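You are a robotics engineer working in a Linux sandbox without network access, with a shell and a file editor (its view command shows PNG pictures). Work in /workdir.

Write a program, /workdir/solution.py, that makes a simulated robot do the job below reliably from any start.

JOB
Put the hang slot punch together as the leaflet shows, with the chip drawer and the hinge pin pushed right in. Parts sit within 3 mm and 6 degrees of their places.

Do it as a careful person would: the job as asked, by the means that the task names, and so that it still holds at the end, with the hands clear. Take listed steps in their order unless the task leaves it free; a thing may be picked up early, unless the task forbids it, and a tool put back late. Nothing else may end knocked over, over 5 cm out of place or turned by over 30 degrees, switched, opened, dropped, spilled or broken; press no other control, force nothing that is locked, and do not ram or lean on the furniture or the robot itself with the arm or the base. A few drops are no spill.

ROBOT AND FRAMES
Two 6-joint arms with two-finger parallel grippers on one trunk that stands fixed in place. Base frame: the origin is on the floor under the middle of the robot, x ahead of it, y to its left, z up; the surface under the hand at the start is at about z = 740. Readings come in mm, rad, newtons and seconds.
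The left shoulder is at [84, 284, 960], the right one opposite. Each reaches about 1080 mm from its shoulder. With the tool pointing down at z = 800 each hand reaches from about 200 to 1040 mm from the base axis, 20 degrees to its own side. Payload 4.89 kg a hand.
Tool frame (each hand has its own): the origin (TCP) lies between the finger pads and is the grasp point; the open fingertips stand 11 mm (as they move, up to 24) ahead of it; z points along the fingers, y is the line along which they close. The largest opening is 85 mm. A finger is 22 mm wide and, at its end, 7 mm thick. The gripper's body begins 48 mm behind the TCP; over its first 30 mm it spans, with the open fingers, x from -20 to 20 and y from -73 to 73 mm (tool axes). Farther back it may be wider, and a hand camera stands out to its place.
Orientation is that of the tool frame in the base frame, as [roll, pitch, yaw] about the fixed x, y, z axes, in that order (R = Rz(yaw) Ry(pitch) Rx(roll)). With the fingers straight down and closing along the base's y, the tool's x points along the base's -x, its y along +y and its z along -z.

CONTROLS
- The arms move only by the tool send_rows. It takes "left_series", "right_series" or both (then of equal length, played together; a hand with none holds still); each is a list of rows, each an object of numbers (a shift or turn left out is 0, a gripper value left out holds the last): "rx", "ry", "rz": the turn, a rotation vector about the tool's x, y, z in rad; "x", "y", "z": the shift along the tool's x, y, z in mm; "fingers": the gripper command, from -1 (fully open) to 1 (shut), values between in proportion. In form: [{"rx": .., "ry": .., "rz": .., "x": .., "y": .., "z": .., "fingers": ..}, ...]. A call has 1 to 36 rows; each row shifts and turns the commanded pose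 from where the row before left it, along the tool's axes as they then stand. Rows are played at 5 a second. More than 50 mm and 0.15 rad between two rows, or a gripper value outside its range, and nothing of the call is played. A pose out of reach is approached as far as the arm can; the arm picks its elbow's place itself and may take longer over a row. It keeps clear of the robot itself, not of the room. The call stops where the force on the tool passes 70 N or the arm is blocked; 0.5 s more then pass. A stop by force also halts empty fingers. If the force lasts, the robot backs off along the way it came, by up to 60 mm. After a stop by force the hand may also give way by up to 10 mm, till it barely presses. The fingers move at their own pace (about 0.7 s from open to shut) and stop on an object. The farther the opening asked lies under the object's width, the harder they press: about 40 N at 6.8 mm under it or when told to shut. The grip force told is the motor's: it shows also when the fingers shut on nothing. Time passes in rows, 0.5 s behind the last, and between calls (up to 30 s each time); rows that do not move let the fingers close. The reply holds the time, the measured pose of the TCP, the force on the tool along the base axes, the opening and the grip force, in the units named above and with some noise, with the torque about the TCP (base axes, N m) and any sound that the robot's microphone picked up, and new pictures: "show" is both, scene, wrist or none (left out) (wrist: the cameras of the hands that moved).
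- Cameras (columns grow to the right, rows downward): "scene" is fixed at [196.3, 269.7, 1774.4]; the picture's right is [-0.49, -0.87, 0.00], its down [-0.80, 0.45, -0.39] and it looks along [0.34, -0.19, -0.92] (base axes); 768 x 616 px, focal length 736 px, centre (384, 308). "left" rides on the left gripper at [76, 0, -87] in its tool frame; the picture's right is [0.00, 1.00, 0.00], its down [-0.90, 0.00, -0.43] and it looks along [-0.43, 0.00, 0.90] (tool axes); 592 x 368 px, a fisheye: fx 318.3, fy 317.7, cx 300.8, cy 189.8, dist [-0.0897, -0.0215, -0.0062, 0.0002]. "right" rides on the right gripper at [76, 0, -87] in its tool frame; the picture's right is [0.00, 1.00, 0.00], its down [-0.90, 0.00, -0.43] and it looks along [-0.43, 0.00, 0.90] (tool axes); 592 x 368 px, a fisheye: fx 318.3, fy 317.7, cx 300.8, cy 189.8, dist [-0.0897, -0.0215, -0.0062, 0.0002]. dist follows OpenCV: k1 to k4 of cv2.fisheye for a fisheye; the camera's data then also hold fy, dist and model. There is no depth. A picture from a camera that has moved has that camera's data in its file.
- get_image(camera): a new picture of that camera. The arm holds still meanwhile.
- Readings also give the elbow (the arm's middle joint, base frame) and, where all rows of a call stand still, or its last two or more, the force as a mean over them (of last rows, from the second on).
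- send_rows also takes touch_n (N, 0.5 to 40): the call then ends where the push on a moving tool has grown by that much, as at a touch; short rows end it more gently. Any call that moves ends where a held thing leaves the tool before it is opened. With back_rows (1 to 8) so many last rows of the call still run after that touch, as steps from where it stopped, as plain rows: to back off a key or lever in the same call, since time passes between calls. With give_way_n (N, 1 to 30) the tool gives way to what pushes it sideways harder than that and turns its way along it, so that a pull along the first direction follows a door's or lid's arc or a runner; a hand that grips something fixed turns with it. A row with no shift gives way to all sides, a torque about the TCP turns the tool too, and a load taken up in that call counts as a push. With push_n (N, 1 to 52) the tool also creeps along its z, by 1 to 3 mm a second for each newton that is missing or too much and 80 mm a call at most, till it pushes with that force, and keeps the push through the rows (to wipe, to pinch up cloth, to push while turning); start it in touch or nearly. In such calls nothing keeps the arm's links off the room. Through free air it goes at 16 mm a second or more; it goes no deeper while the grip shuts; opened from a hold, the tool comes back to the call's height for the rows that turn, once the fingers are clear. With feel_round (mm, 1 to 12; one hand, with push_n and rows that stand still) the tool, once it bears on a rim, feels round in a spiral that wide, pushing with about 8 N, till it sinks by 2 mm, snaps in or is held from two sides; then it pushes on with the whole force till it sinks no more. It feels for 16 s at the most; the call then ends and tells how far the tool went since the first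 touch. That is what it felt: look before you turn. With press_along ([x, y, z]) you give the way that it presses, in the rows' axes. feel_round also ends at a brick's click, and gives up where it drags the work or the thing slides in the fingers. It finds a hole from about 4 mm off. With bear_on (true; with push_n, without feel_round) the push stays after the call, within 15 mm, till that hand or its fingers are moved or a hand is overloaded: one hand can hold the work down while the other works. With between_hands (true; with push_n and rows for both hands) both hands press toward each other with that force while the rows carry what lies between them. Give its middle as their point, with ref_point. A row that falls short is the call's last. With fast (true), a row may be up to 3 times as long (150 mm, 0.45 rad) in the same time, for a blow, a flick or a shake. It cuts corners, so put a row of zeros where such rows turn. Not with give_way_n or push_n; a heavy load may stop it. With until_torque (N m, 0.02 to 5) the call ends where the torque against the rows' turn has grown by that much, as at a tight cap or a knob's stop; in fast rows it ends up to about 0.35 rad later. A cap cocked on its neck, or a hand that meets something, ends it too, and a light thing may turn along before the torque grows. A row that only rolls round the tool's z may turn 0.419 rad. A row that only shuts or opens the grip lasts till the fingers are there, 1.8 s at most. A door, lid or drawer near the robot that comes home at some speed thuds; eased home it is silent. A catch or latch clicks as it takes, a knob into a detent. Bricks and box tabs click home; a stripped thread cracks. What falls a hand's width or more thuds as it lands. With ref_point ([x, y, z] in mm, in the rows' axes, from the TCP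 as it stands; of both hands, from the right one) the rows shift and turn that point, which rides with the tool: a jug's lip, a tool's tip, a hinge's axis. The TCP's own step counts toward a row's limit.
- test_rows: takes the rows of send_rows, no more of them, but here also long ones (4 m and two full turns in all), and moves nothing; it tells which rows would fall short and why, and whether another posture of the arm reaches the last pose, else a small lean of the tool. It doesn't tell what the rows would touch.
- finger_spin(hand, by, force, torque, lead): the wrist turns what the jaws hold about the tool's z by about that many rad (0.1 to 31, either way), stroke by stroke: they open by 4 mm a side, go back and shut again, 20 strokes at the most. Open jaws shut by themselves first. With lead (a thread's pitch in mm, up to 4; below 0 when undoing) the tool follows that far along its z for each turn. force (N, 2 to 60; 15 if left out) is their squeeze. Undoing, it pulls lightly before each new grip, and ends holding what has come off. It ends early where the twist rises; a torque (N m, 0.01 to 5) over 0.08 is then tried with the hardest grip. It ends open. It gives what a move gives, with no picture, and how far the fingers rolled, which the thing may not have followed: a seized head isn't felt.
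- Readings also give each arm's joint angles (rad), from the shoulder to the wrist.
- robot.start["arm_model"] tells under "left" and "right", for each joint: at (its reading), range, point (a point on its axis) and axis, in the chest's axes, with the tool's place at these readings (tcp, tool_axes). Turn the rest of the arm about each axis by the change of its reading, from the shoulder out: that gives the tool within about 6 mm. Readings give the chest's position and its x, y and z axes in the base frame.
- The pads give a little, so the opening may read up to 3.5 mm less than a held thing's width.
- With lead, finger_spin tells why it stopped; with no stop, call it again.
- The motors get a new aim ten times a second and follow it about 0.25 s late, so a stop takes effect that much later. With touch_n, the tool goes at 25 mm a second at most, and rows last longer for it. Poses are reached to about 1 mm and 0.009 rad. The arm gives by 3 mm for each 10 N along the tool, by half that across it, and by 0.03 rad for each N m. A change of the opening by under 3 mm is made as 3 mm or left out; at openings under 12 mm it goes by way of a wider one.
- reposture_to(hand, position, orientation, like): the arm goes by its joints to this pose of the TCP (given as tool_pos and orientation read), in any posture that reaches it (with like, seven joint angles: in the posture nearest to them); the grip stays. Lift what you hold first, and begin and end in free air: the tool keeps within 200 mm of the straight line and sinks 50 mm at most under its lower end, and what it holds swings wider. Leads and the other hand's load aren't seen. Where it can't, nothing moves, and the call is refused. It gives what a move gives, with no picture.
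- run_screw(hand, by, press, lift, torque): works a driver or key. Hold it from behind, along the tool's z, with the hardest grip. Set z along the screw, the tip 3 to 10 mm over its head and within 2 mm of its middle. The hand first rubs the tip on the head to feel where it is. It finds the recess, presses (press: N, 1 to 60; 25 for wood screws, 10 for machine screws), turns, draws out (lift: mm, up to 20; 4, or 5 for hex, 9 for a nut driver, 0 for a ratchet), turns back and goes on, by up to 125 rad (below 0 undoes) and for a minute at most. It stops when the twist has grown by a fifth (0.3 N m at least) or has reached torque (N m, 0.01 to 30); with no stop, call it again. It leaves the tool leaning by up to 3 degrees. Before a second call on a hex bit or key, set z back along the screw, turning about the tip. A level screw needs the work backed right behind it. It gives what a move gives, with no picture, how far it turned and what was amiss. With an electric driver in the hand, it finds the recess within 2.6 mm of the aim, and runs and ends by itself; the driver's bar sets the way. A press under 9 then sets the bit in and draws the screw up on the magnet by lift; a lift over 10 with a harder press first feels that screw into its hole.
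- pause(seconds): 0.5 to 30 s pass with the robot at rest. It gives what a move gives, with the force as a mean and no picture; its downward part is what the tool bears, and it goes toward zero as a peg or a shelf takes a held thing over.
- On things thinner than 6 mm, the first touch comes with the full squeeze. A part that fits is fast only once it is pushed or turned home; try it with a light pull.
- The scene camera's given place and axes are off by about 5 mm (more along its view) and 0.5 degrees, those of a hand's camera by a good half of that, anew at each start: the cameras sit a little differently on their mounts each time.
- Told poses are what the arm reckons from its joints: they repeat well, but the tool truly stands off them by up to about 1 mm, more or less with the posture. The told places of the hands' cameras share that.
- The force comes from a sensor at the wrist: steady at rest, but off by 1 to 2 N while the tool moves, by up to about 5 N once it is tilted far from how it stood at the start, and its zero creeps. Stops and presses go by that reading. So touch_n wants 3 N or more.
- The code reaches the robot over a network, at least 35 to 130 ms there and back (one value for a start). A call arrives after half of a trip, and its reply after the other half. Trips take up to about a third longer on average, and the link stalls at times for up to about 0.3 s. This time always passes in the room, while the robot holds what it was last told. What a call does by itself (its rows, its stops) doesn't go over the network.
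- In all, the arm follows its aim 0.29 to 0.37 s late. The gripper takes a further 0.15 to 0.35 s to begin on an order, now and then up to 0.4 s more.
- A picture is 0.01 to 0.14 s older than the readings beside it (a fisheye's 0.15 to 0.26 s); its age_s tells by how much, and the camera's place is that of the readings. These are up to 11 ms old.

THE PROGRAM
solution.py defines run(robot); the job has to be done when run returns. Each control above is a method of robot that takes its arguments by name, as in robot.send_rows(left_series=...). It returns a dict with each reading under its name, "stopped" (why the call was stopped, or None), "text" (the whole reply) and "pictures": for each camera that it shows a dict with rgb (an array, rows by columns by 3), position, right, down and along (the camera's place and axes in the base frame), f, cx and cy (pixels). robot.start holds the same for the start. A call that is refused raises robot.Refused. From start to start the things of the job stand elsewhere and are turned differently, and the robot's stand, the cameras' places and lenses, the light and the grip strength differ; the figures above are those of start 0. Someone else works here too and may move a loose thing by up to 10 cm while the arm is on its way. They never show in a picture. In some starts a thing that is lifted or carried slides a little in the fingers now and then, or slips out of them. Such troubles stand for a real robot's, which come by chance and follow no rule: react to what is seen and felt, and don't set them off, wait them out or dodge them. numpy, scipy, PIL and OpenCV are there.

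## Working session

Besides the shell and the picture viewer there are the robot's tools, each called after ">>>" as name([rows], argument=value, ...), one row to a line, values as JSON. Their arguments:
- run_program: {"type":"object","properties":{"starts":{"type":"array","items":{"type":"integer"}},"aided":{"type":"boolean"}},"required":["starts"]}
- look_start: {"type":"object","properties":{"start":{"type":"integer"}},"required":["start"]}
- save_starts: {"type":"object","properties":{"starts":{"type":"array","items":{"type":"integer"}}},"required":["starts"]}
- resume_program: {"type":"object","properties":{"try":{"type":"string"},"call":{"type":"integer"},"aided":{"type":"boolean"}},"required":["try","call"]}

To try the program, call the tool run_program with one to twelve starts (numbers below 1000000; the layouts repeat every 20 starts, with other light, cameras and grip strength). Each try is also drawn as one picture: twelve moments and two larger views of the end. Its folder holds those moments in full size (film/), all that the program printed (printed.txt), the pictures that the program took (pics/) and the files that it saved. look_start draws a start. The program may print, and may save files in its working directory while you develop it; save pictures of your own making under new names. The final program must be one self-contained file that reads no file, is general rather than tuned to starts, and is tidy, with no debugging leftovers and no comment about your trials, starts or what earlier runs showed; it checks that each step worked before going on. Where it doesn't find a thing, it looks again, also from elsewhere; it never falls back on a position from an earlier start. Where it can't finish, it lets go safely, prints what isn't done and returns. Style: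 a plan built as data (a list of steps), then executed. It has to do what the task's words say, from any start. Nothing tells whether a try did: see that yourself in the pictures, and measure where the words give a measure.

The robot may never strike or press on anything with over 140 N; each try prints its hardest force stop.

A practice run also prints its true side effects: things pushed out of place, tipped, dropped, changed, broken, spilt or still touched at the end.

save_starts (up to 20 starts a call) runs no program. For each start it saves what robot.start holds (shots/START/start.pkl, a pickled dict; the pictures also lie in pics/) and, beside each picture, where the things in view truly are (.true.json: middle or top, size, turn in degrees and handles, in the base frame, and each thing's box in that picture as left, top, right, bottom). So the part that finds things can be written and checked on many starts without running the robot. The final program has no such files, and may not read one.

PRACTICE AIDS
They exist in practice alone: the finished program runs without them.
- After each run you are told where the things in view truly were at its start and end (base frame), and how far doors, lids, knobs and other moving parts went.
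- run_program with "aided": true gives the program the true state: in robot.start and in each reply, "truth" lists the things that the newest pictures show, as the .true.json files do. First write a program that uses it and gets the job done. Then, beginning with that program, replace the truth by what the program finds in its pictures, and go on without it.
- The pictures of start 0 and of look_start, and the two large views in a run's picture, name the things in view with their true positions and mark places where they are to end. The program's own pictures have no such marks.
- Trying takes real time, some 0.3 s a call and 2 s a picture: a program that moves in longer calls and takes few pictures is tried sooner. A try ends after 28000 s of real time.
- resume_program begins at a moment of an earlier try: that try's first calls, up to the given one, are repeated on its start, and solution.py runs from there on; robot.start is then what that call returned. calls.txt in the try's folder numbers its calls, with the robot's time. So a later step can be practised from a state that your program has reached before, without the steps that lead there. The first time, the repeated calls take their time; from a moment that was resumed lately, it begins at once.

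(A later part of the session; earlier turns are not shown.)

View /workdir/tmp/m.png

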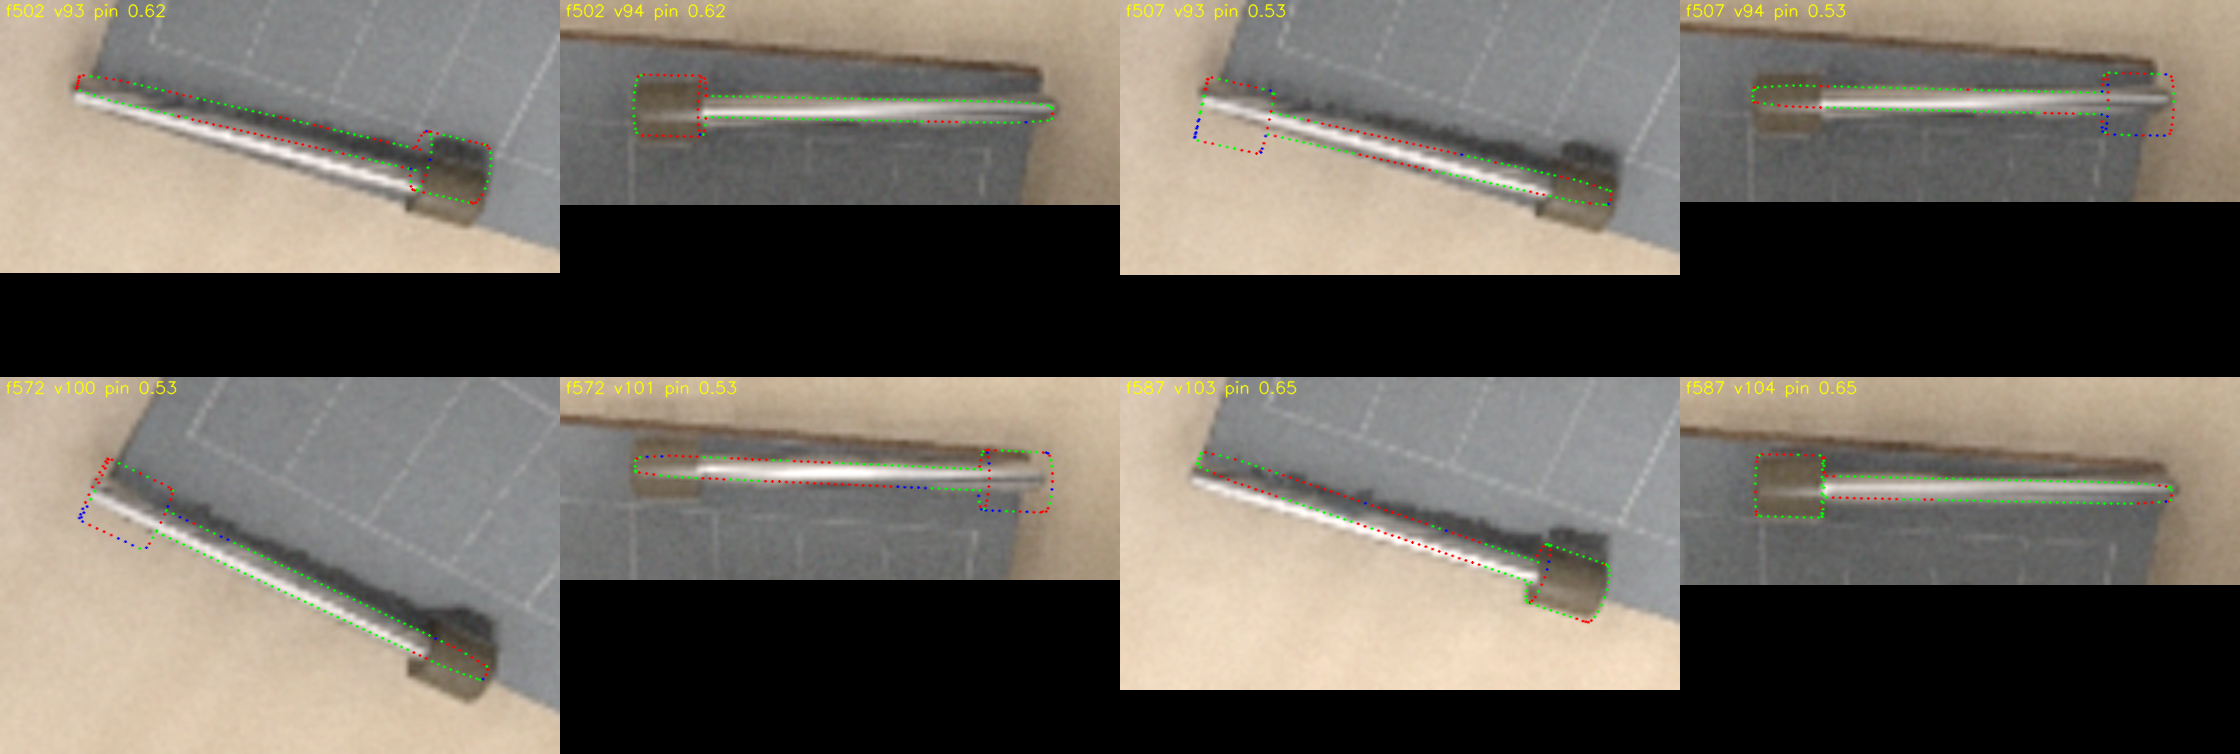

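```bash
cd /workdir && wc -l src/*.py solution.py && cat src/p8_skills.py
```

```text
    90 src/p1_geometry.py
   264 src/p2_shapes.py
   331 src/p3_vision.py
   184 src/p4_arm.py
   132 src/p5_parts.py
   135 src/p6_bench.py
   335 src/p7_search.py
   470 src/p8_skills.py
    93 src/p9_plan.py
  2110 solution.py
  4144 total
# ------------------------------------------------------------------------------ handling parts

HOVER = 42.0            # how far short of a part the open fingers wait
STEEPEST = 58           # the most that a hand leans from straight down


class Handling:
    """Picks one part up, and sets it down at a free place in the stance in which it is best picked up."""

    def __init__(self, bench, finder, part):
        self.bench, self.finder, self.part = bench, finder, part
        self.arm, self.grasp, self.closed, self.failed = None, None, False, []

    @property
    def holding(self):
        return self.closed and abs(self.arm.opening - self.grasp.hold.width + 1) < 3.5

    @property
    def in_hand(self):
        return self.part.parent.T @ self.part.T

    def tilt_cost(self, hold, tool):
        """The cost of a grip for setting the part down: how far the hand would have to lean."""
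        lean = angle(tool[:3, 2], -self.part.kind.stances[0].pose[2, :3])
        return hold.cost / 3 + lean / 6 + 2 * max(0, lean - 45)

    def picks(self, grip_cost):
        """Every way to take the part as it lies, the cheapest first: cost, hold, tool on the part and in the world."""
        options, lying = [], self.part.world @ np.array(self.part.kind.twins)
        for hold, tool in self.part.kind.grips:
            picks = lying @ tool
            leans = np.degrees(np.arccos(-picks[:, 2, 2].clip(-1, 1)))
            rolls = np.degrees(np.arcsin(picks[:, 2, 1].clip(-1, 1)))
            costs = grip_cost(hold, tool) + (leans ** 2 + rolls ** 2) / 90 + 3 * (1 + picks[:, 0, 0])
            options += [(costs[i], hold, tool, picks[i])
                        for i in np.flatnonzero((leans < STEEPEST) & (abs(rolls) < 35) & (costs < np.inf))]
        return sorted(options, key=lambda option: option[0])

    def variants(self, arm, hold, tool, pick, near, budget):
        """The grasps about one pick that have room for the fingers and cost under `budget` more, the cheapest first."""
        bench, found = self.bench, []
        for aside in (0, -4, 4, -8, 8):
            for shy in np.arange(0, 4.3, 0.6):
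                move = shift((aside, 0, -shy))
                cost = 3 * abs(aside) + 6 * shy + 60 * (shy > max(0, hold.depth - 0.5))
                if cost < budget and bench.clearance(pick @ move, hold.width, [bench.room, *near]) > 0.9:
                    break
            else:
                continue
            if bench.clearance(pick @ move, hold.width + 5, [self.part]) < 1.6:
                continue
            for gap, narrowness in ((10, 0), (7, 2), (4, 14)):
                grasp = Grasp(arm, pick @ move, inv(tool @ move), hold, hold.width + 2 * gap)
                room = min(bench.clearance(grasp.pick @ shift(-back * Z), grasp.opening, near)
                           for back in (0, 14, 28, HOVER))
                if room > 0.7:
                    found.append((cost + narrowness + 8 * max(0, 8 - room), grasp))
                if room > 8:
                    break
        return sorted((option for option in found if option[0] < budget), key=lambda option: option[0])

    def choose_grasp(self, arm, grip_cost, suits=lambda grasp: True):
        """The cheapest grasp that the arm reaches, that has room for the fingers and that suits; or None."""
        bench, best, least = self.bench, None, np.inf
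        near = [t for t in bench.known(but=self.part) if t is bench.mat or t.distances([self.part.centre])[0] < 220]
        for cost, hold, tool, pick in self.picks(grip_cost):
            if cost >= least:
                break
            cost += sum(80 / (1 + (apart(pick, other, 25) / 8) ** 2) for other in self.failed)
            if cost < least and all(arm.reaches(pick @ shift(-back * Z), bench.room) for back in (0, HOVER)):
                more, grasp = next((option for option in self.variants(arm, hold, tool, pick, near, least - cost)
                                    if suits(option[1])), (0, None))
                if grasp and bench.gets_to(arm, grasp.pick @ shift(-HOVER * Z), grasp.pick):
                    best, least = grasp, cost + more
        print('   grasp cost', round(least, 1))  # debug
        return best

    def take(self, grasp, views):
        """Goes to the part, looks once more, and grips it."""
        bench, part, arm, before = self.bench, self.part, grasp.arm, self.part.world
        self.arm = arm
        self.failed.append(grasp.pick)
        bench.park(bench.other(arm))
        bench.travel(arm, grasp.pick @ shift(-HOVER * Z), opening=grasp.opening)
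        fit([part], views + [bench.picture(arm, shake=None)], (5,) + FINE, bench.known())
        pick = part.world @ inv(before) @ grasp.pick
        print('pick', arm.name, pick[:3, 3].round(1), np.round(lean_and_yaw(pick)[0], 2), round(lean_and_yaw(pick)[1]), grasp.hold.point, grasp.opening, 'moved', (pick - grasp.pick)[:3, 3].round(1), part.scores.round(2))  # debug
        if part.scores.min() < 0.75 * GOOD_FIT:
            raise Trouble(f'the {part.name} has moved')
        self.grasp = grasp
        if arm.move(pick @ shift(-6 * Z), pace=5, touch_n=8) and arm.move(pick, pace=2, touch_n=8):
            arm.settle(pick, (0, 0, 0))
        elif norm((arm.tool - pick)[:3, 3]) < 2.5:
            arm.go(shift(0.5 * Z) @ arm.aim)
        else:
            raise Trouble(f'the fingers met something by the {part.name}')
        miss = to_twist(inv(arm.tool) @ pick) * (1, 0, 1, 0, 1, 0)
        arm.grip(0)
        print('grip', arm.opening, arm.readings[arm.name + '_grip_force'], arm.force, miss.round(3))  # debug
        if abs(arm.opening - grasp.hold.width + 1) > 3.5:
            raise Trouble(f'the fingers missed the {part.name}')
        self.closed = True
        self.failed.pop()
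        contact = shift(apply(grasp.in_hand, grasp.hold.point))
        part.put(inv(contact) @ grasp.in_hand, None, Frame(from_twist(miss) @ contact, part.kind.slip, arm.hand))

    def let_go(self):
        """Opens the fingers and draws them back."""
        arm, opening = self.arm, self.grasp.opening
        if arm.opening < opening - 2:
            arm.grip(min(opening, arm.opening + 11) if self.holding else opening)
        self.grasp, self.closed = None, False
        arm.go(arm.aim @ shift(-HOVER * Z), pace=12)

    def set_down(self):
        bench, arm, part, in_hand = self.bench, self.arm, self.part, self.in_hand
        spot, up, options = bench.free_spot(arm, part), in_hand[:3, :3] @ part.kind.stances[0].pose[2, :3], []
        points = np.vstack([apply(in_hand, part.shape.corners), gripper_shape(round(arm.opening)).skin])
        for yaw, axis, lean in itertools.product(range(-180, 180, 30), (X, Y), range(-54, 55, 3)):
            R = turn(Z, yaw) @ DOWN @ turn(axis, lean)
            tool = placed(R, apply(in_hand, part.shape.centre), spot)
            tool[2, 3] += spot[2] - apply(tool, points)[:, 2].min()
            drop = apply(tool @ in_hand, part.shape.corners)[:, 2].min() - spot[2]
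            options.append((angle(R[:3, :3] @ up, Z) + 4 * drop + abs(yaw) / 60, tool))
        for _, tool in sorted(options, key=lambda option: option[0]):
            if (bench.clearance(tool, self.grasp.opening, bench.known(but=part)) > 6
                    and all(arm.reaches(tool @ shift(-back * Z), bench.room) for back in (0, HOVER))
                    and bench.gets_to(arm, tool)):
                print('set down', part.name, spot, round(_, 1))  # debug
                bench.travel(arm, shift(6 * Z) @ tool, part)
                arm.move(shift(-2 * Z) @ tool, pace=1, touch_n=4)
                break
        else:
            raise Trouble(f'there is no place for the {part.name}')
        if not self.holding:
            raise Trouble(f'the {part.name} has slipped out of the fingers')
        part.lay(part.world)
        if angle(arm.tool[:3, :3] @ up, Z) > 20:
            part.lose(part.centre)
        part.stances = part.kind.stances
        self.let_go()

    def move_aside(self, looker, views):
        """Moves the part, just located, to a free place. False if the fingers cannot get at it."""
        grasp = self.choose_grasp(looker, self.tilt_cost) or self.choose_grasp(self.bench.other(looker), self.tilt_cost)
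        if grasp:
            self.take(grasp, views)
            self.set_down()
        return bool(grasp)

    def recover(self):
        """Leaves the part lying free and the hand clear of it."""
        if self.grasp is None:
            return
        if self.holding:
            with suppress(Trouble):
                return self.set_down()
        if self.holding:
            with suppress(Trouble):
                self.arm.move(shift((self.bench.floor - self.arm.aim[2, 3]) * Z) @ self.arm.aim, pace=3, touch_n=5)
        if self.closed:
            self.part.lose(self.part.centre)
        self.part.stances = self.part.kind.stances
        with suppress(Trouble):
            self.let_go()


# ------------------------------------------------------------------------------ fitting parts

FIRM_PUSH = 30.0        # N
WATCHER_SLACK = (1.5, 1.5, 1.5, 0.003, 0.003, 0.003)
LOOSE_PLAY = (5, 5, 5, 0.1, 0.1, 0.1)


class Fitting(Handling):
    """One step: a hand fetches the part and brings it to its seat while the other hand watches."""
    way = None          # in the body's frame: the direction in which the part goes in,
    camera_side = None  # the side from which the hand's own camera sees that best,
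    lean = 0            # and how far the hand leans back from the body
    watch_yaw = 0

    def __init__(self, bench, finder, step, part):
        super().__init__(bench, finder, part)
        self.step, self.body, self.helping, self.viewpoint = step, bench.body, None, None
        self.done, self.failures = False, 0
        self.drawn_back = False     # it has caught and been drawn back, which may have disturbed the parts under it

    @property
    def watcher(self):
        return self.bench.other(self.arm)

    def before_seat(self, gap, nudge=(0, 0, 0)):
        """The part's pose in the world when it still has `gap` to go."""
        return self.body.T @ shift(nudge - gap * self.way) @ self.step.seat

    def offset(self):
        """How the part stands to its seat: the way still to go, the shift across that way, and the turn (rad)."""
        seat = self.before_seat(0)
        twist = to_twist(inv(seat) @ self.part.like(seat))
        return -twist[:3] @ self.way, norm(cross(twist[:3], self.way)), norm(twist[3:])

    def within(self, gap):
        """Whether the part is in line with its seat and no farther than `gap` from it."""
        along, across, turned = self.offset()
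        return -3 < along < gap and across < 2.4 and turned < max(0.085, 1.7 / self.part.shape.radius)

    # ---- fetching

    def grip_cost(self, hold, tool):
        off = angle(tool[:3, 2], apply(turn(X, self.lean), -Z))
        return hold.cost + off ** 2 / 45 + 40 * (tool[:3, 0] @ self.camera_side < 0) if off < 52 else np.inf

    def finger_room(self, grasp, gap):
        bench, tool = self.bench, self.before_seat(gap) @ inv(grasp.in_hand)
        return bench.clearance(tool, grasp.hold.width + 10, [bench.room, *bench.known(but=self.part)])

    def suits(self, grasp):
        """Whether the part can go in while it is held so."""
        return (self.finger_room(grasp, self.step.enough - 0.5) > 0.3
                and grasp.arm.reaches(self.before_seat(self.step.start) @ inv(grasp.in_hand), self.bench.room))

    def move_other(self, other, points, room):
        """Moves another part aside, if a close look shows it within `room` of these points."""
        self.helping, sighting = Handling(self.bench, self.finder, other), self.finder.locate(other)
        if other.distances(points).min() < room and not self.helping.move_aside(*sighting):
            raise Trouble(f'the {other.name} is in the way')

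    def fetch(self):
        """Takes the part so that it can go in, after moving it or its neighbour if need be. False if it is in already."""
        bench, part = self.bench, self.part
        for _ in range(4):
            self.arm, views = self.finder.locate(part, self.only_arm)
            if self.within(self.step.enough if self.only_arm else self.flush):
                return False
            for arm in (self.arm,) if self.only_arm else (self.arm, self.watcher):
                grasp = self.choose_grasp(arm, self.grip_cost, self.suits)
                if grasp:
                    self.take(grasp, views)
                    return True
            if not self.move_aside(self.arm, views):
                points = apply(part.world, part.shape.points)
                gaps = {other: other.distances(points).min() for other in bench.loose(but=part)}
                if min(gaps.values(), default=np.inf) > 30:
                    break
                self.move_other(min(gaps, key=gaps.get), points, 30)
        raise Trouble(f'the fingers cannot get at the {part.name}')

    def recover(self):
        if self.helping:
            self.helping.recover()
        super().recover()

    # ---- going in

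    def two_views(self):
        """What both hands see of the body, which is followed in these views."""
        bench = self.bench
        bench.face(self.watcher, apply(self.body.T, self.step.focus),
                   heading(self.body.T) - self.watcher.side * self.watch_yaw, -28, 220)
        views = [bench.picture(self.arm, shake=None), bench.picture(self.watcher, WATCHER_SLACK)]
        bench.track_body(views)
        return views

    def measure(self):
        """Measures the held part and the body together."""
        if not self.holding:
            raise Trouble(f'the {self.part.name} has slipped out of the fingers')
        part, contact, known = self.part, self.part.parent, self.bench.known()
        views, contact.prior = self.two_views(), contact.T
        was = contact.T  # debug
        if contact.slack:
            refit(part, contact, np.multiply(contact.slack, (1.5, 0, 1.5, 0, 1, 0)), views, known)
            fit([part, self.body], views, FINE, known)
        print('  measure', part.scores.round(2), 'slip', to_twist(inv(was) @ contact.T).round(3), 'body', self.body.scores.round(2), to_twist(self.body.T).round(3))  # debug

    def line_up(self, nudge):
        """Brings the held part in line with its seat, looking again after every large correction."""
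        arm = self.arm
        for _ in range(4):
            self.measure()
            held = replace(self.grasp, in_hand=self.in_hand)
            if norm(to_twist(inv(self.grasp.in_hand) @ held.in_hand)[3:]) > 0.2 and not self.suits(held):
                raise Trouble(f'the {self.part.name} has turned in the fingers')
            ready = self.before_seat(self.step.start, nudge)
            off = to_twist(inv(self.part.world) @ ready)
            arm.settle(ready @ inv(self.in_hand), apply(self.in_hand, self.step.lead), self.body.T[:3, :3] @ self.way)
            print('  off', off.round(3), 'left', to_twist(inv(ready) @ self.part.world).round(3))  # debug
            if norm(off * np.r_[1 - abs(self.way), 60, 60, 60]) < 3:
                return

    def advance(self, stages):
        """Moves the held part in by stages (gap, pace, force) till a touch; gives the gap that is left."""
        arm, way = self.arm, self.body.T[:3, :3] @ self.way
        for gap, pace, force in stages:
            free = arm.move(shift((self.offset()[0] - gap) * way) @ arm.aim, pace=pace, touch_n=force)
            print('  gap', round(self.offset()[0], 1), 'force', arm.force, self.watcher.force, 'free' if free else 'STOP')  # debug
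            if not free:
                break
        return self.offset()[0]

    def insert(self):
        """Lines the part up and moves it in; where it catches, it is drawn back and tried a little aside."""
        step, arm = self.step, self.arm
        if not self.within(step.start):
            self.bench.travel(arm, self.before_seat(step.start + 4, 4 * Z) @ inv(self.in_hand), self.part)
        for nudge in step.nudges:
            self.line_up(np.array(nudge))
            ready = arm.aim
            if self.go_in() < step.enough:
                self.part.put(inv(self.body.T) @ self.part.world, None, self.body)
                self.part.fitted = True
                return self.let_go()
            self.drawn_back = True
            self.come_back(ready)
        raise Trouble(f'the {self.part.name} does not go in')

    def come_back(self, ready):
        self.arm.go(ready, pace=4)

    def inspect(self):
        """Looks at the part, let go, from two sides, and makes sure that it sits in its place."""
        part = self.part
        score = Search(self.bench, part, self.two_views()).on_track(part.track[:6]).score
        print('  inspect', part.name, round(score, 2), part.scores.round(2), np.round(self.offset(), 3), self.body.scores.round(2), to_twist(self.body.T).round(3))  # debug
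        if score + HEAD_START < SURE_FIT or not self.within(self.flush):
            part.lay(part.world)
            part.stances = part.kind.stances
            raise Trouble(f'the {part.name} does not sit in its place')

    def attempt(self):
        if not self.bench.body_known:
            self.finder.find_body()
        self.clear_way()
        fetched = self.fetch()
        if fetched:
            self.insert()
        if fetched or not self.within(self.flush):
            self.press_home()
            self.inspect()
        else:
            self.part.put(self.step.seat, None, self.body)
        self.viewpoint = inv(self.body.T) @ self.arm.aim
        self.done, self.drawn_back, self.part.fitted = True, False, True

    def check_again(self):
        """Makes sure that the part is still in its place. If it is not, the step has to be done again."""
        self.bench.park(self.watcher)
        self.bench.travel(self.arm, self.body.T @ self.viewpoint)
        self.done, self.drawn_back = False, True
        self.inspect()
        self.done, self.drawn_back = True, False


class LowerIn(Fitting):
    """Sets a part down on the posts."""
    way, camera_side, watch_yaw, flush, only_arm = -Z, -X, 75, 2.5, None

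    @staticmethod
    def play(gap):
        """How much the part may shift and tilt when it is let go `gap` before its seat."""
        return LOOSE_PLAY

    def clear_way(self):
        """From above, nothing is in the way."""

    def go_in(self):
        return self.advance([(self.step.start - 8, 1.0, self.step.touch), (-2, 2.2, 7)])

    def press_home(self):
        """Its weight keeps it down."""


class RockIn(LowerIn):
    """Sets a part down between the cheeks: one edge dips in first and is drawn up to its cheek, the other follows."""
    flush = 1.0

    def go_in(self):
        arm, (along, across) = self.arm, self.body.T[:3, :2].T
        ready, weight = arm.aim, arm.force[2]
        edge = apply(self.part.world, self.step.lead)
        dip = edge[2] - self.bench.floor - CHEEK_TOP + 2.9

        def rocked(roll, aside, down):
            return shift(aside * across - down * Z) @ placed(turn(along, roll), edge, edge) @ ready

        entered = (arm.move(rocked(6, 2.4, 0), rocked(6, 2.4, dip), pace=1.5, touch_n=self.step.touch)
                   and arm.move(rocked(6, -1.6, dip), pace=1.5)
                   and arm.move(rocked(0, -1.6, dip), rocked(0, -0.4, dip + 4), pace=1, touch_n=self.step.touch))
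        print('  rock', entered, round(self.offset()[0], 1), arm.force, weight, arm.readings['stopped'])  # debug
        return self.advance([(-2, 2.2, 7)]) if entered and arm.force[2] < weight + 2.7 else self.offset()[0]


class SlideIn(Fitting):
    """Slides a part in from the right and presses it home, while the left hand backs the body."""
    way, camera_side, lean, watch_yaw, flush = Y, Y, 12, 45, 1.8

    @staticmethod
    def play(gap):
        """The deeper the part is in, the less it can shift and tilt."""
        return np.minimum(np.multiply((0.4, 4, 0.4, 0.002, 0.002, 0.002), 1 + (gap / 14) ** 2), LOOSE_PLAY)

    @property
    def only_arm(self):
        return self.bench.right

    def pusher(self, gap):
        """The right hand's pose as its shut fingers touch the end of the part, `gap` before the seat."""
        x, _, z = self.step.focus
        butt = self.step.seat[1, 3] + self.part.shape.corners[:, 1].min() - gap
        return self.body.T @ placed(turn(X, 15) @ turn(Z, 90) @ DOWN, (-FINGER_HALF_WIDTH, 0, fingertip(0)), (x, butt, z))

    def backer(self, gap):
        """The left hand's pose with its fingertips `gap` from the body's far side, in line with the push."""
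        x, _, z = self.step.focus
        return self.body.T @ placed(turn(X, -22) @ turn(Z, -90) @ DOWN, (-FINGER_HALF_WIDTH, 0, fingertip(10)),
                                    (x, BODY_SIDE + gap, max(z, 15)))

    def suits(self, grasp):
        backer, tool = Frame(self.backer(0), shape=gripper_shape(10)), self.before_seat(7) @ inv(grasp.in_hand)
        return super().suits(grasp) and all(
            self.bench.clearance(tool @ shift(-back * Z), grasp.opening, [backer]) > 12 for back in (0, HOVER))

    def clear_way(self):
        """Moves other parts out of the lane in which the part and the fingers will go."""
        bench, gaps = self.bench, np.arange(0, self.step.start + 10, 8)
        lane = np.vstack([apply(self.before_seat(gap), self.part.shape.points[::2]) for gap in gaps]
                         + [apply(self.pusher(gap - 10), gripper_shape(34).skin) for gap in gaps]
                         + [apply(self.backer(gap), gripper_shape(10).skin) for gap in (0, 15)])
        for other in bench.loose(but=self.part):
            print('   lane', other.name, other.distances(lane).min().round()) if other.T is not None and other.distances(lane).min() < 30 else 0  # debug
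            if other.T is not None and other.distances(lane).min() < 14:
                self.move_other(other, lane, 8)

    def back_body(self):
        if apart(self.watcher.aim, self.backer(0.7), 50) > 6:
            self.bench.travel(self.watcher, self.backer(12), opening=10)
            self.watcher.move(self.backer(0.7), pace=2.5, touch_n=6)

    def unback_body(self):
        self.watcher.go(shift(15 * self.body.T[:3, 1]) @ self.watcher.aim, pace=5)

    def go_in(self):
        step = self.step
        short = next((gap for gap in np.arange(7, step.enough, 2) if self.finger_room(self.grasp, gap) > 2), step.enough - 2)
        self.back_body()
        return self.advance([(step.start - 9, 3, step.touch), (step.start - 17, 1.0, step.touch), (short, 2.2, 16)])

    def come_back(self, ready):
        super().come_back(ready)
        self.unback_body()

    def press_home(self):
        """Pushes the part's end with the shut fingers."""
        bench, arm, gap = self.bench, self.arm, max(0, self.offset()[0])
        arm.go(shift(-(gap + 18) * self.body.T[:3, 1]) @ arm.aim)
        self.back_body()
        bench.travel(arm, self.pusher(gap + 16), opening=0)
        arm.move(self.pusher(gap + 4), pace=4, touch_n=15)
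        arm.move(self.pusher(-24), pace=1.2, touch_n=FIRM_PUSH)
        print('  push', ((arm.tool - self.pusher(0))[:3, 3] @ self.body.T[:3, 1]).round(1), arm.force, self.watcher.force, self.watcher.tool[:3, 3], arm.readings['stopped'])  # debug
        arm.go(self.pusher(gap + 16), pace=5)
        self.unback_body()
        self.part.put(self.step.seat, None, self.body)
        self.part.fitted = True

    def inspect(self):
        self.bench.face(self.arm, apply(self.body.T, self.step.focus), heading(self.body.T) + 40, -5, 200)
        super().inspect()
```

```bash
cd /workdir && cat src/p9_plan.py src/p5_parts.py
```

```text
# ---------------------------------------------------------------------------------- the plan

@dataclass(frozen=True, eq=False)
class Step:
    """One picture of the leaflet. Poses and points are in the body's frame."""
    kind: Kind
    skill: type
    seat: np.ndarray
    start: float                # the part is lined up this far before its seat
    enough: float               # it is safely in once it is this near its seat
    focus: tuple                # where it goes in
    nudges: tuple               # where it is tried, one place after the other
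    touch: float = 7.0          # the force (N) that tells that it has caught on its way in
    lead: tuple = (0, 0, 0)     # the point of the part that goes in first, in the part's frame

    @property
    def track(self):
        return [(shift(-gap * self.skill.way) @ self.seat, self.skill.play(gap)) for gap in range(0, self.start, 4)]


def nudges(*shifts, lift=0.0):
    """Twice where it is measured to be, then to either side by each of the shifts."""
    return tuple(lift * Z + way for way in (0, 0, *(sign * way for way in shifts for sign in (1, -1))))


PLAN = [
    Step(DRAWER, SlideIn, shift((-20.1, 30, 1.5)), 80, 58, (-20.1, -48, 10), nudges(1.2 * X, Z, lift=0.8), 10),
    Step(DIE, LowerIn, shift((POST_X, 0, 20)), 41, 4.5, (-5, 0, 45), nudges(X, Y)),
    Step(GUIDE, LowerIn, shift((POST_X, 0, 24)), 37, 3, (-5, 0, 45), nudges(X, Y)),
    Step(SPRING, LowerIn, shift((POST_X, -POST_Y, 34)), 27, 13, (POST_X, -POST_Y, 50), nudges(1.8 * X)[1:], 4.5),
    Step(SPRING, LowerIn, shift((POST_X, POST_Y, 34)), 27, 13, (POST_X, POST_Y, 50), nudges(1.8 * X)[1:], 4.5),
    Step(HEAD, LowerIn, shift((POST_X, 0, 50)), 12, 2.2, (-5, 0, 50), nudges(X, Y)),
    Step(LEVER, RockIn, shift((45, 0, 60)), 24, 1.8, (15, 0, 60), nudges(X, 1.5 * Y), 4, (0, -28, -9.6)),
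    Step(PIN, SlideIn, shift((45, -BODY_SIDE, 60)), 88, 50, (45, -48, 60), nudges(1.2 * X, 1.2 * Z), 10, (0, 76, 0)),
]
ATTEMPTS = 7


def persist(name, action, attempts=3):
    """Tries an action till it works; False if it never does."""
    for _ in range(attempts):
        print('==', name)  # debug
        try:
            action()
            return True
        except Trouble as trouble:
            print(f'{name}: {trouble}')
    return False


def prepare(bench, finder):
    """Finds mat and body, tunes the hand cameras on the body, and looks the loose parts over."""
    finder.place_mat(bench.robot.start['pictures']['scene'])
    finder.find_body()
    for arm in bench.arms:
        bench.park(bench.other(arm))
        bench.calibrate(arm)
    finder.survey(SWEEPS[0])


def assemble(fittings):
    """Carries out the first step that is open, again and again, till none is or that one has failed too often."""
    while True:
        earlier = list(itertools.takewhile(lambda fitting: fitting.done, fittings))
        if len(earlier) == len(fittings) or fittings[len(earlier)].failures == ATTEMPTS:
            return
        fitting = fittings[len(earlier)]
        print('==', fitting.part.name)  # debug
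        try:
            if fitting.drawn_back:
                for under in earlier:
                    if under.part.kind is earlier[-1].part.kind:
                        under.check_again()
                fitting.drawn_back = False
            fitting.attempt()
        except Trouble as trouble:
            print(f'{fitting.part.name}: {trouble}')
            fitting.failures += 1
            fitting.recover()


def run(robot):
    bench = Bench(robot, [Part(step.kind, step.track) for step in PLAN])
    finder = Finder(bench)
    fittings = [step.skill(bench, finder, step, part) for step, part in zip(PLAN, bench.parts)]
    if persist('looking round', lambda: prepare(bench, finder)):
        assemble(fittings)
    if fittings[-1].done and not persist('last look at the drawer', fittings[0].check_again, attempts=1):
        assemble(fittings)
    for arm in bench.arms:
        persist(f'clearing the {arm.name} hand', lambda: bench.park(arm))
    not_done = [fitting.part.name for fitting in fittings if not fitting.done]
    print('Not done: ' + ', '.join(not_done) if not_done else 'The punch is put together.')
# ------------------------------------------------------------------------------------- parts

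LEVEL = np.eye(4)


@dataclass(frozen=True, eq=False)
class Hold:
    """Where the fingers take a part: they close along `across` and reach `depth` past `point`."""
    point: tuple
    across: np.ndarray
    width: float
    depth: float
    cost: float = 0.0


@dataclass(frozen=True, eq=False)
class Stance:
    """A way for a part to lie, and the turns in which to look for it so."""
    pose: np.ndarray
    unusual: bool = False
    yaws: range = range(0, 360, 10)


def usual(*turns):
    return tuple(Stance(turn(axis, degrees)) for axis, degrees in turns)


def tumbled(*turns):
    return tuple(Stance(turn(axis, degrees), True) for axis, degrees in turns)


@dataclass(frozen=True, eq=False)
class Kind:
    name: str
    shape: Shape
    stances: tuple                  # the ways it may lie, the best one to be picked up from first
    holds: tuple = ()
    tint: tuple = (0, 0)            # red and blue over green, against the mat; None for bare wire
    sparkle: float = 0.0            # the least that it sparkles in a close view, if it is bare metal
    twins: tuple = (LEVEL,)         # moves that bring it onto itself
    slack: tuple = (20, 20, 20, 0.3, 0.3, 0.3)      # how freely a fit may move it where it lies (base axes)
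    slip: tuple = (4, 0.7, 4, 0.01, 0.15, 0.01)     # and in the fingers (tool axes); None if they hide it

    @property
    def slight(self):
        """Whether it is so small or thin that any clutter may look like it."""
        return self.sparkle > 0

    @cached_property
    def grips(self):
        """Every hold with every tool pose, in the part's frame, that takes it there."""
        grips = []
        for hold, flip, lean in itertools.product(self.holds, (1, -1), range(0, 360, 6)):
            y, z = flip * hold.across, apply(turn(hold.across, lean) @ swing(Y, hold.across), -Z)
            grips.append((hold, pose(np.transpose([cross(y, z), y, z]), hold.point + z * (hold.depth - fingertip(hold.width)))))
        return grips


BODY = Kind('slot punch body', body_shape(), usual((Y, 0)))
DRAWER = Kind(
    'chip drawer', drawer_shape(), usual((Y, 0)) + tumbled((Y, 180), (Y, 90), (Y, -90), (X, 15), (X, -15)),
    (Hold((0, -82.3, 9), X, 21.8, 6.5), Hold((0, -55, 6), X, 37, 3.5, 30), Hold((0, -35, 6), X, 37, 3.5, 45),
     Hold((0, -78, 9), Z, 15.4, 8, 45)), (0.17, 0))
DIE = Kind(
    'die plate', plate_shape(-40, 3.8), usual((Y, 0)) + tumbled((Y, 22), (Y, -22), (X, 22), (X, -22)),
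    (Hold((-13, 0, 2), Y, 57, 3.5), Hold((-24, 0, 2), Y, 57, 3.5, 15), Hold((-2, 0, 2), Y, 57, 3.5, 15),
     Hold((-13, 0, 2), X, 54, 3.5, 45)), (0.015, 0))
GUIDE = Kind(
    'guide block', plate_shape(-32.1, 9.9, step=2),
    usual((Y, 0)) + tumbled((Y, 180), (Y, 90), (Y, -90), (X, 90), (X, -90), (Y, 22), (Y, -22), (X, 22), (X, -22)),
    (Hold((-9, 0, 5), Y, 57, 3.5), Hold((-19, 0, 5), Y, 57, 3.5, 15), Hold((1, 0, 5), Y, 57, 3.5, 15),
     Hold((-9, 0, 6), X, 46.1, 3.5, 45)), (0.03, -0.03))
SPRING = Kind(
    'return spring', spring_shape(), (Stance(LEVEL, yaws=range(1)), Stance(turn(Y, 90), yaws=range(0, 180, 15))),
    (Hold((0, 0, 9), Y, 11.6, 4.5),), None, 0.024,
    tuple(placed(turn(Z, spin) @ turn(Y, over), 7.8 * Z, 7.8 * Z) for spin in range(0, 360, 15) for over in (0, 180)),
    slack=(20, 20, 0.5, 0.002, 0.002, 0.3), slip=None)
HEAD = Kind(
    'punch head', head_shape(), usual((Y, 33), (Y, 0)) + tumbled((Y, 170), (Y, -84), (X, 65), (X, -65)),
    (Hold((-7, 0, 4), Y, 57, 6), Hold((-16, 0, 4), Y, 57, 6, 12), Hold((3, 0, 4), Y, 57, 6, 12),
     Hold((-4, 0, 4), X, 48.5, 6, 45)), (0.12, -0.25))
LEVER = Kind(
    'slot punch lever', lever_shape(), usual((Y, -8)) + tumbled((Y, 180), (X, 90), (X, -90), (Y, 14), (Y, -30)),
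    (Hold((-33, 0, 8), Y, 56, 6.5), Hold((-45, 0, 8), Y, 56, 6.5, 10), Hold((-57, 0, 8), Y, 56, 6.5, 25),
     Hold((-70, 0, 8), Y, 56, 6.5, 45), Hold((-42, 0, 9), Z, 11.7, 0.5, 45)), (0.07, -0.12))
PIN = Kind(
    'hinge pin', pin_shape(), (Stance(turn(X, -3), yaws=range(0, 360, 4)),) + tumbled((X, 14), (X, -20)),
    (Hold((0, -10, 0), X, 13.6, 5), Hold((0, -16, 0), X, 13.6, 5, 12), Hold((0, 14, 0), X, 4.8, 3, 45)),
    (0.05, -0.05), 0.01, tuple(turn(Y, spin) for spin in range(0, 360, 8)))

BODY_SLACK = (10, 10, 0.7, 0.003, 0.003, 0.2)


class Part(Frame):
    """A part and what is known of its pose.

    `track` holds its poses on the way into the body, the seat first, each with the play that it has there."""

    def __init__(self, kind, track=()):
        super().__init__(None, shape=kind.shape)
        self.kind, self.name, self.track = kind, kind.name, track
        self.stances = [stance for stance in kind.stances if not stance.unusual]
        self.last_seen, self.not_at, self.looks, self.fitted = None, [], 0, False

    def put(self, T, slack=None, parent=None):
        self.T, self.prior, self.slack, self.parent = T, T, slack, parent

    def lay(self, T, slack=None):
        """Puts it at T in the world, on a frame in its middle that has the base's axes."""
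        middle = shift(apply(T, self.shape.centre))
        self.put(inv(middle) @ T, None, Frame(middle, slack))
        self.fitted = False

    def lose(self, near):
        """It may have fallen, so it may lie any way up."""
        self.put(None)
        self.last_seen, self.not_at, self.stances, self.fitted = near, [], self.kind.stances, False

    def like(self, T):
        """Its pose, or that twin of it which is nearest to T."""
        return min((self.world @ twin for twin in self.kind.twins), key=lambda own: apart(own, T, 30))


@dataclass(frozen=True, eq=False)
class Grasp:
    arm: Arm
    pick: np.ndarray            # the tool's pose in the world
    in_hand: np.ndarray         # the part's pose in the tool frame
    hold: Hold
    opening: float
```

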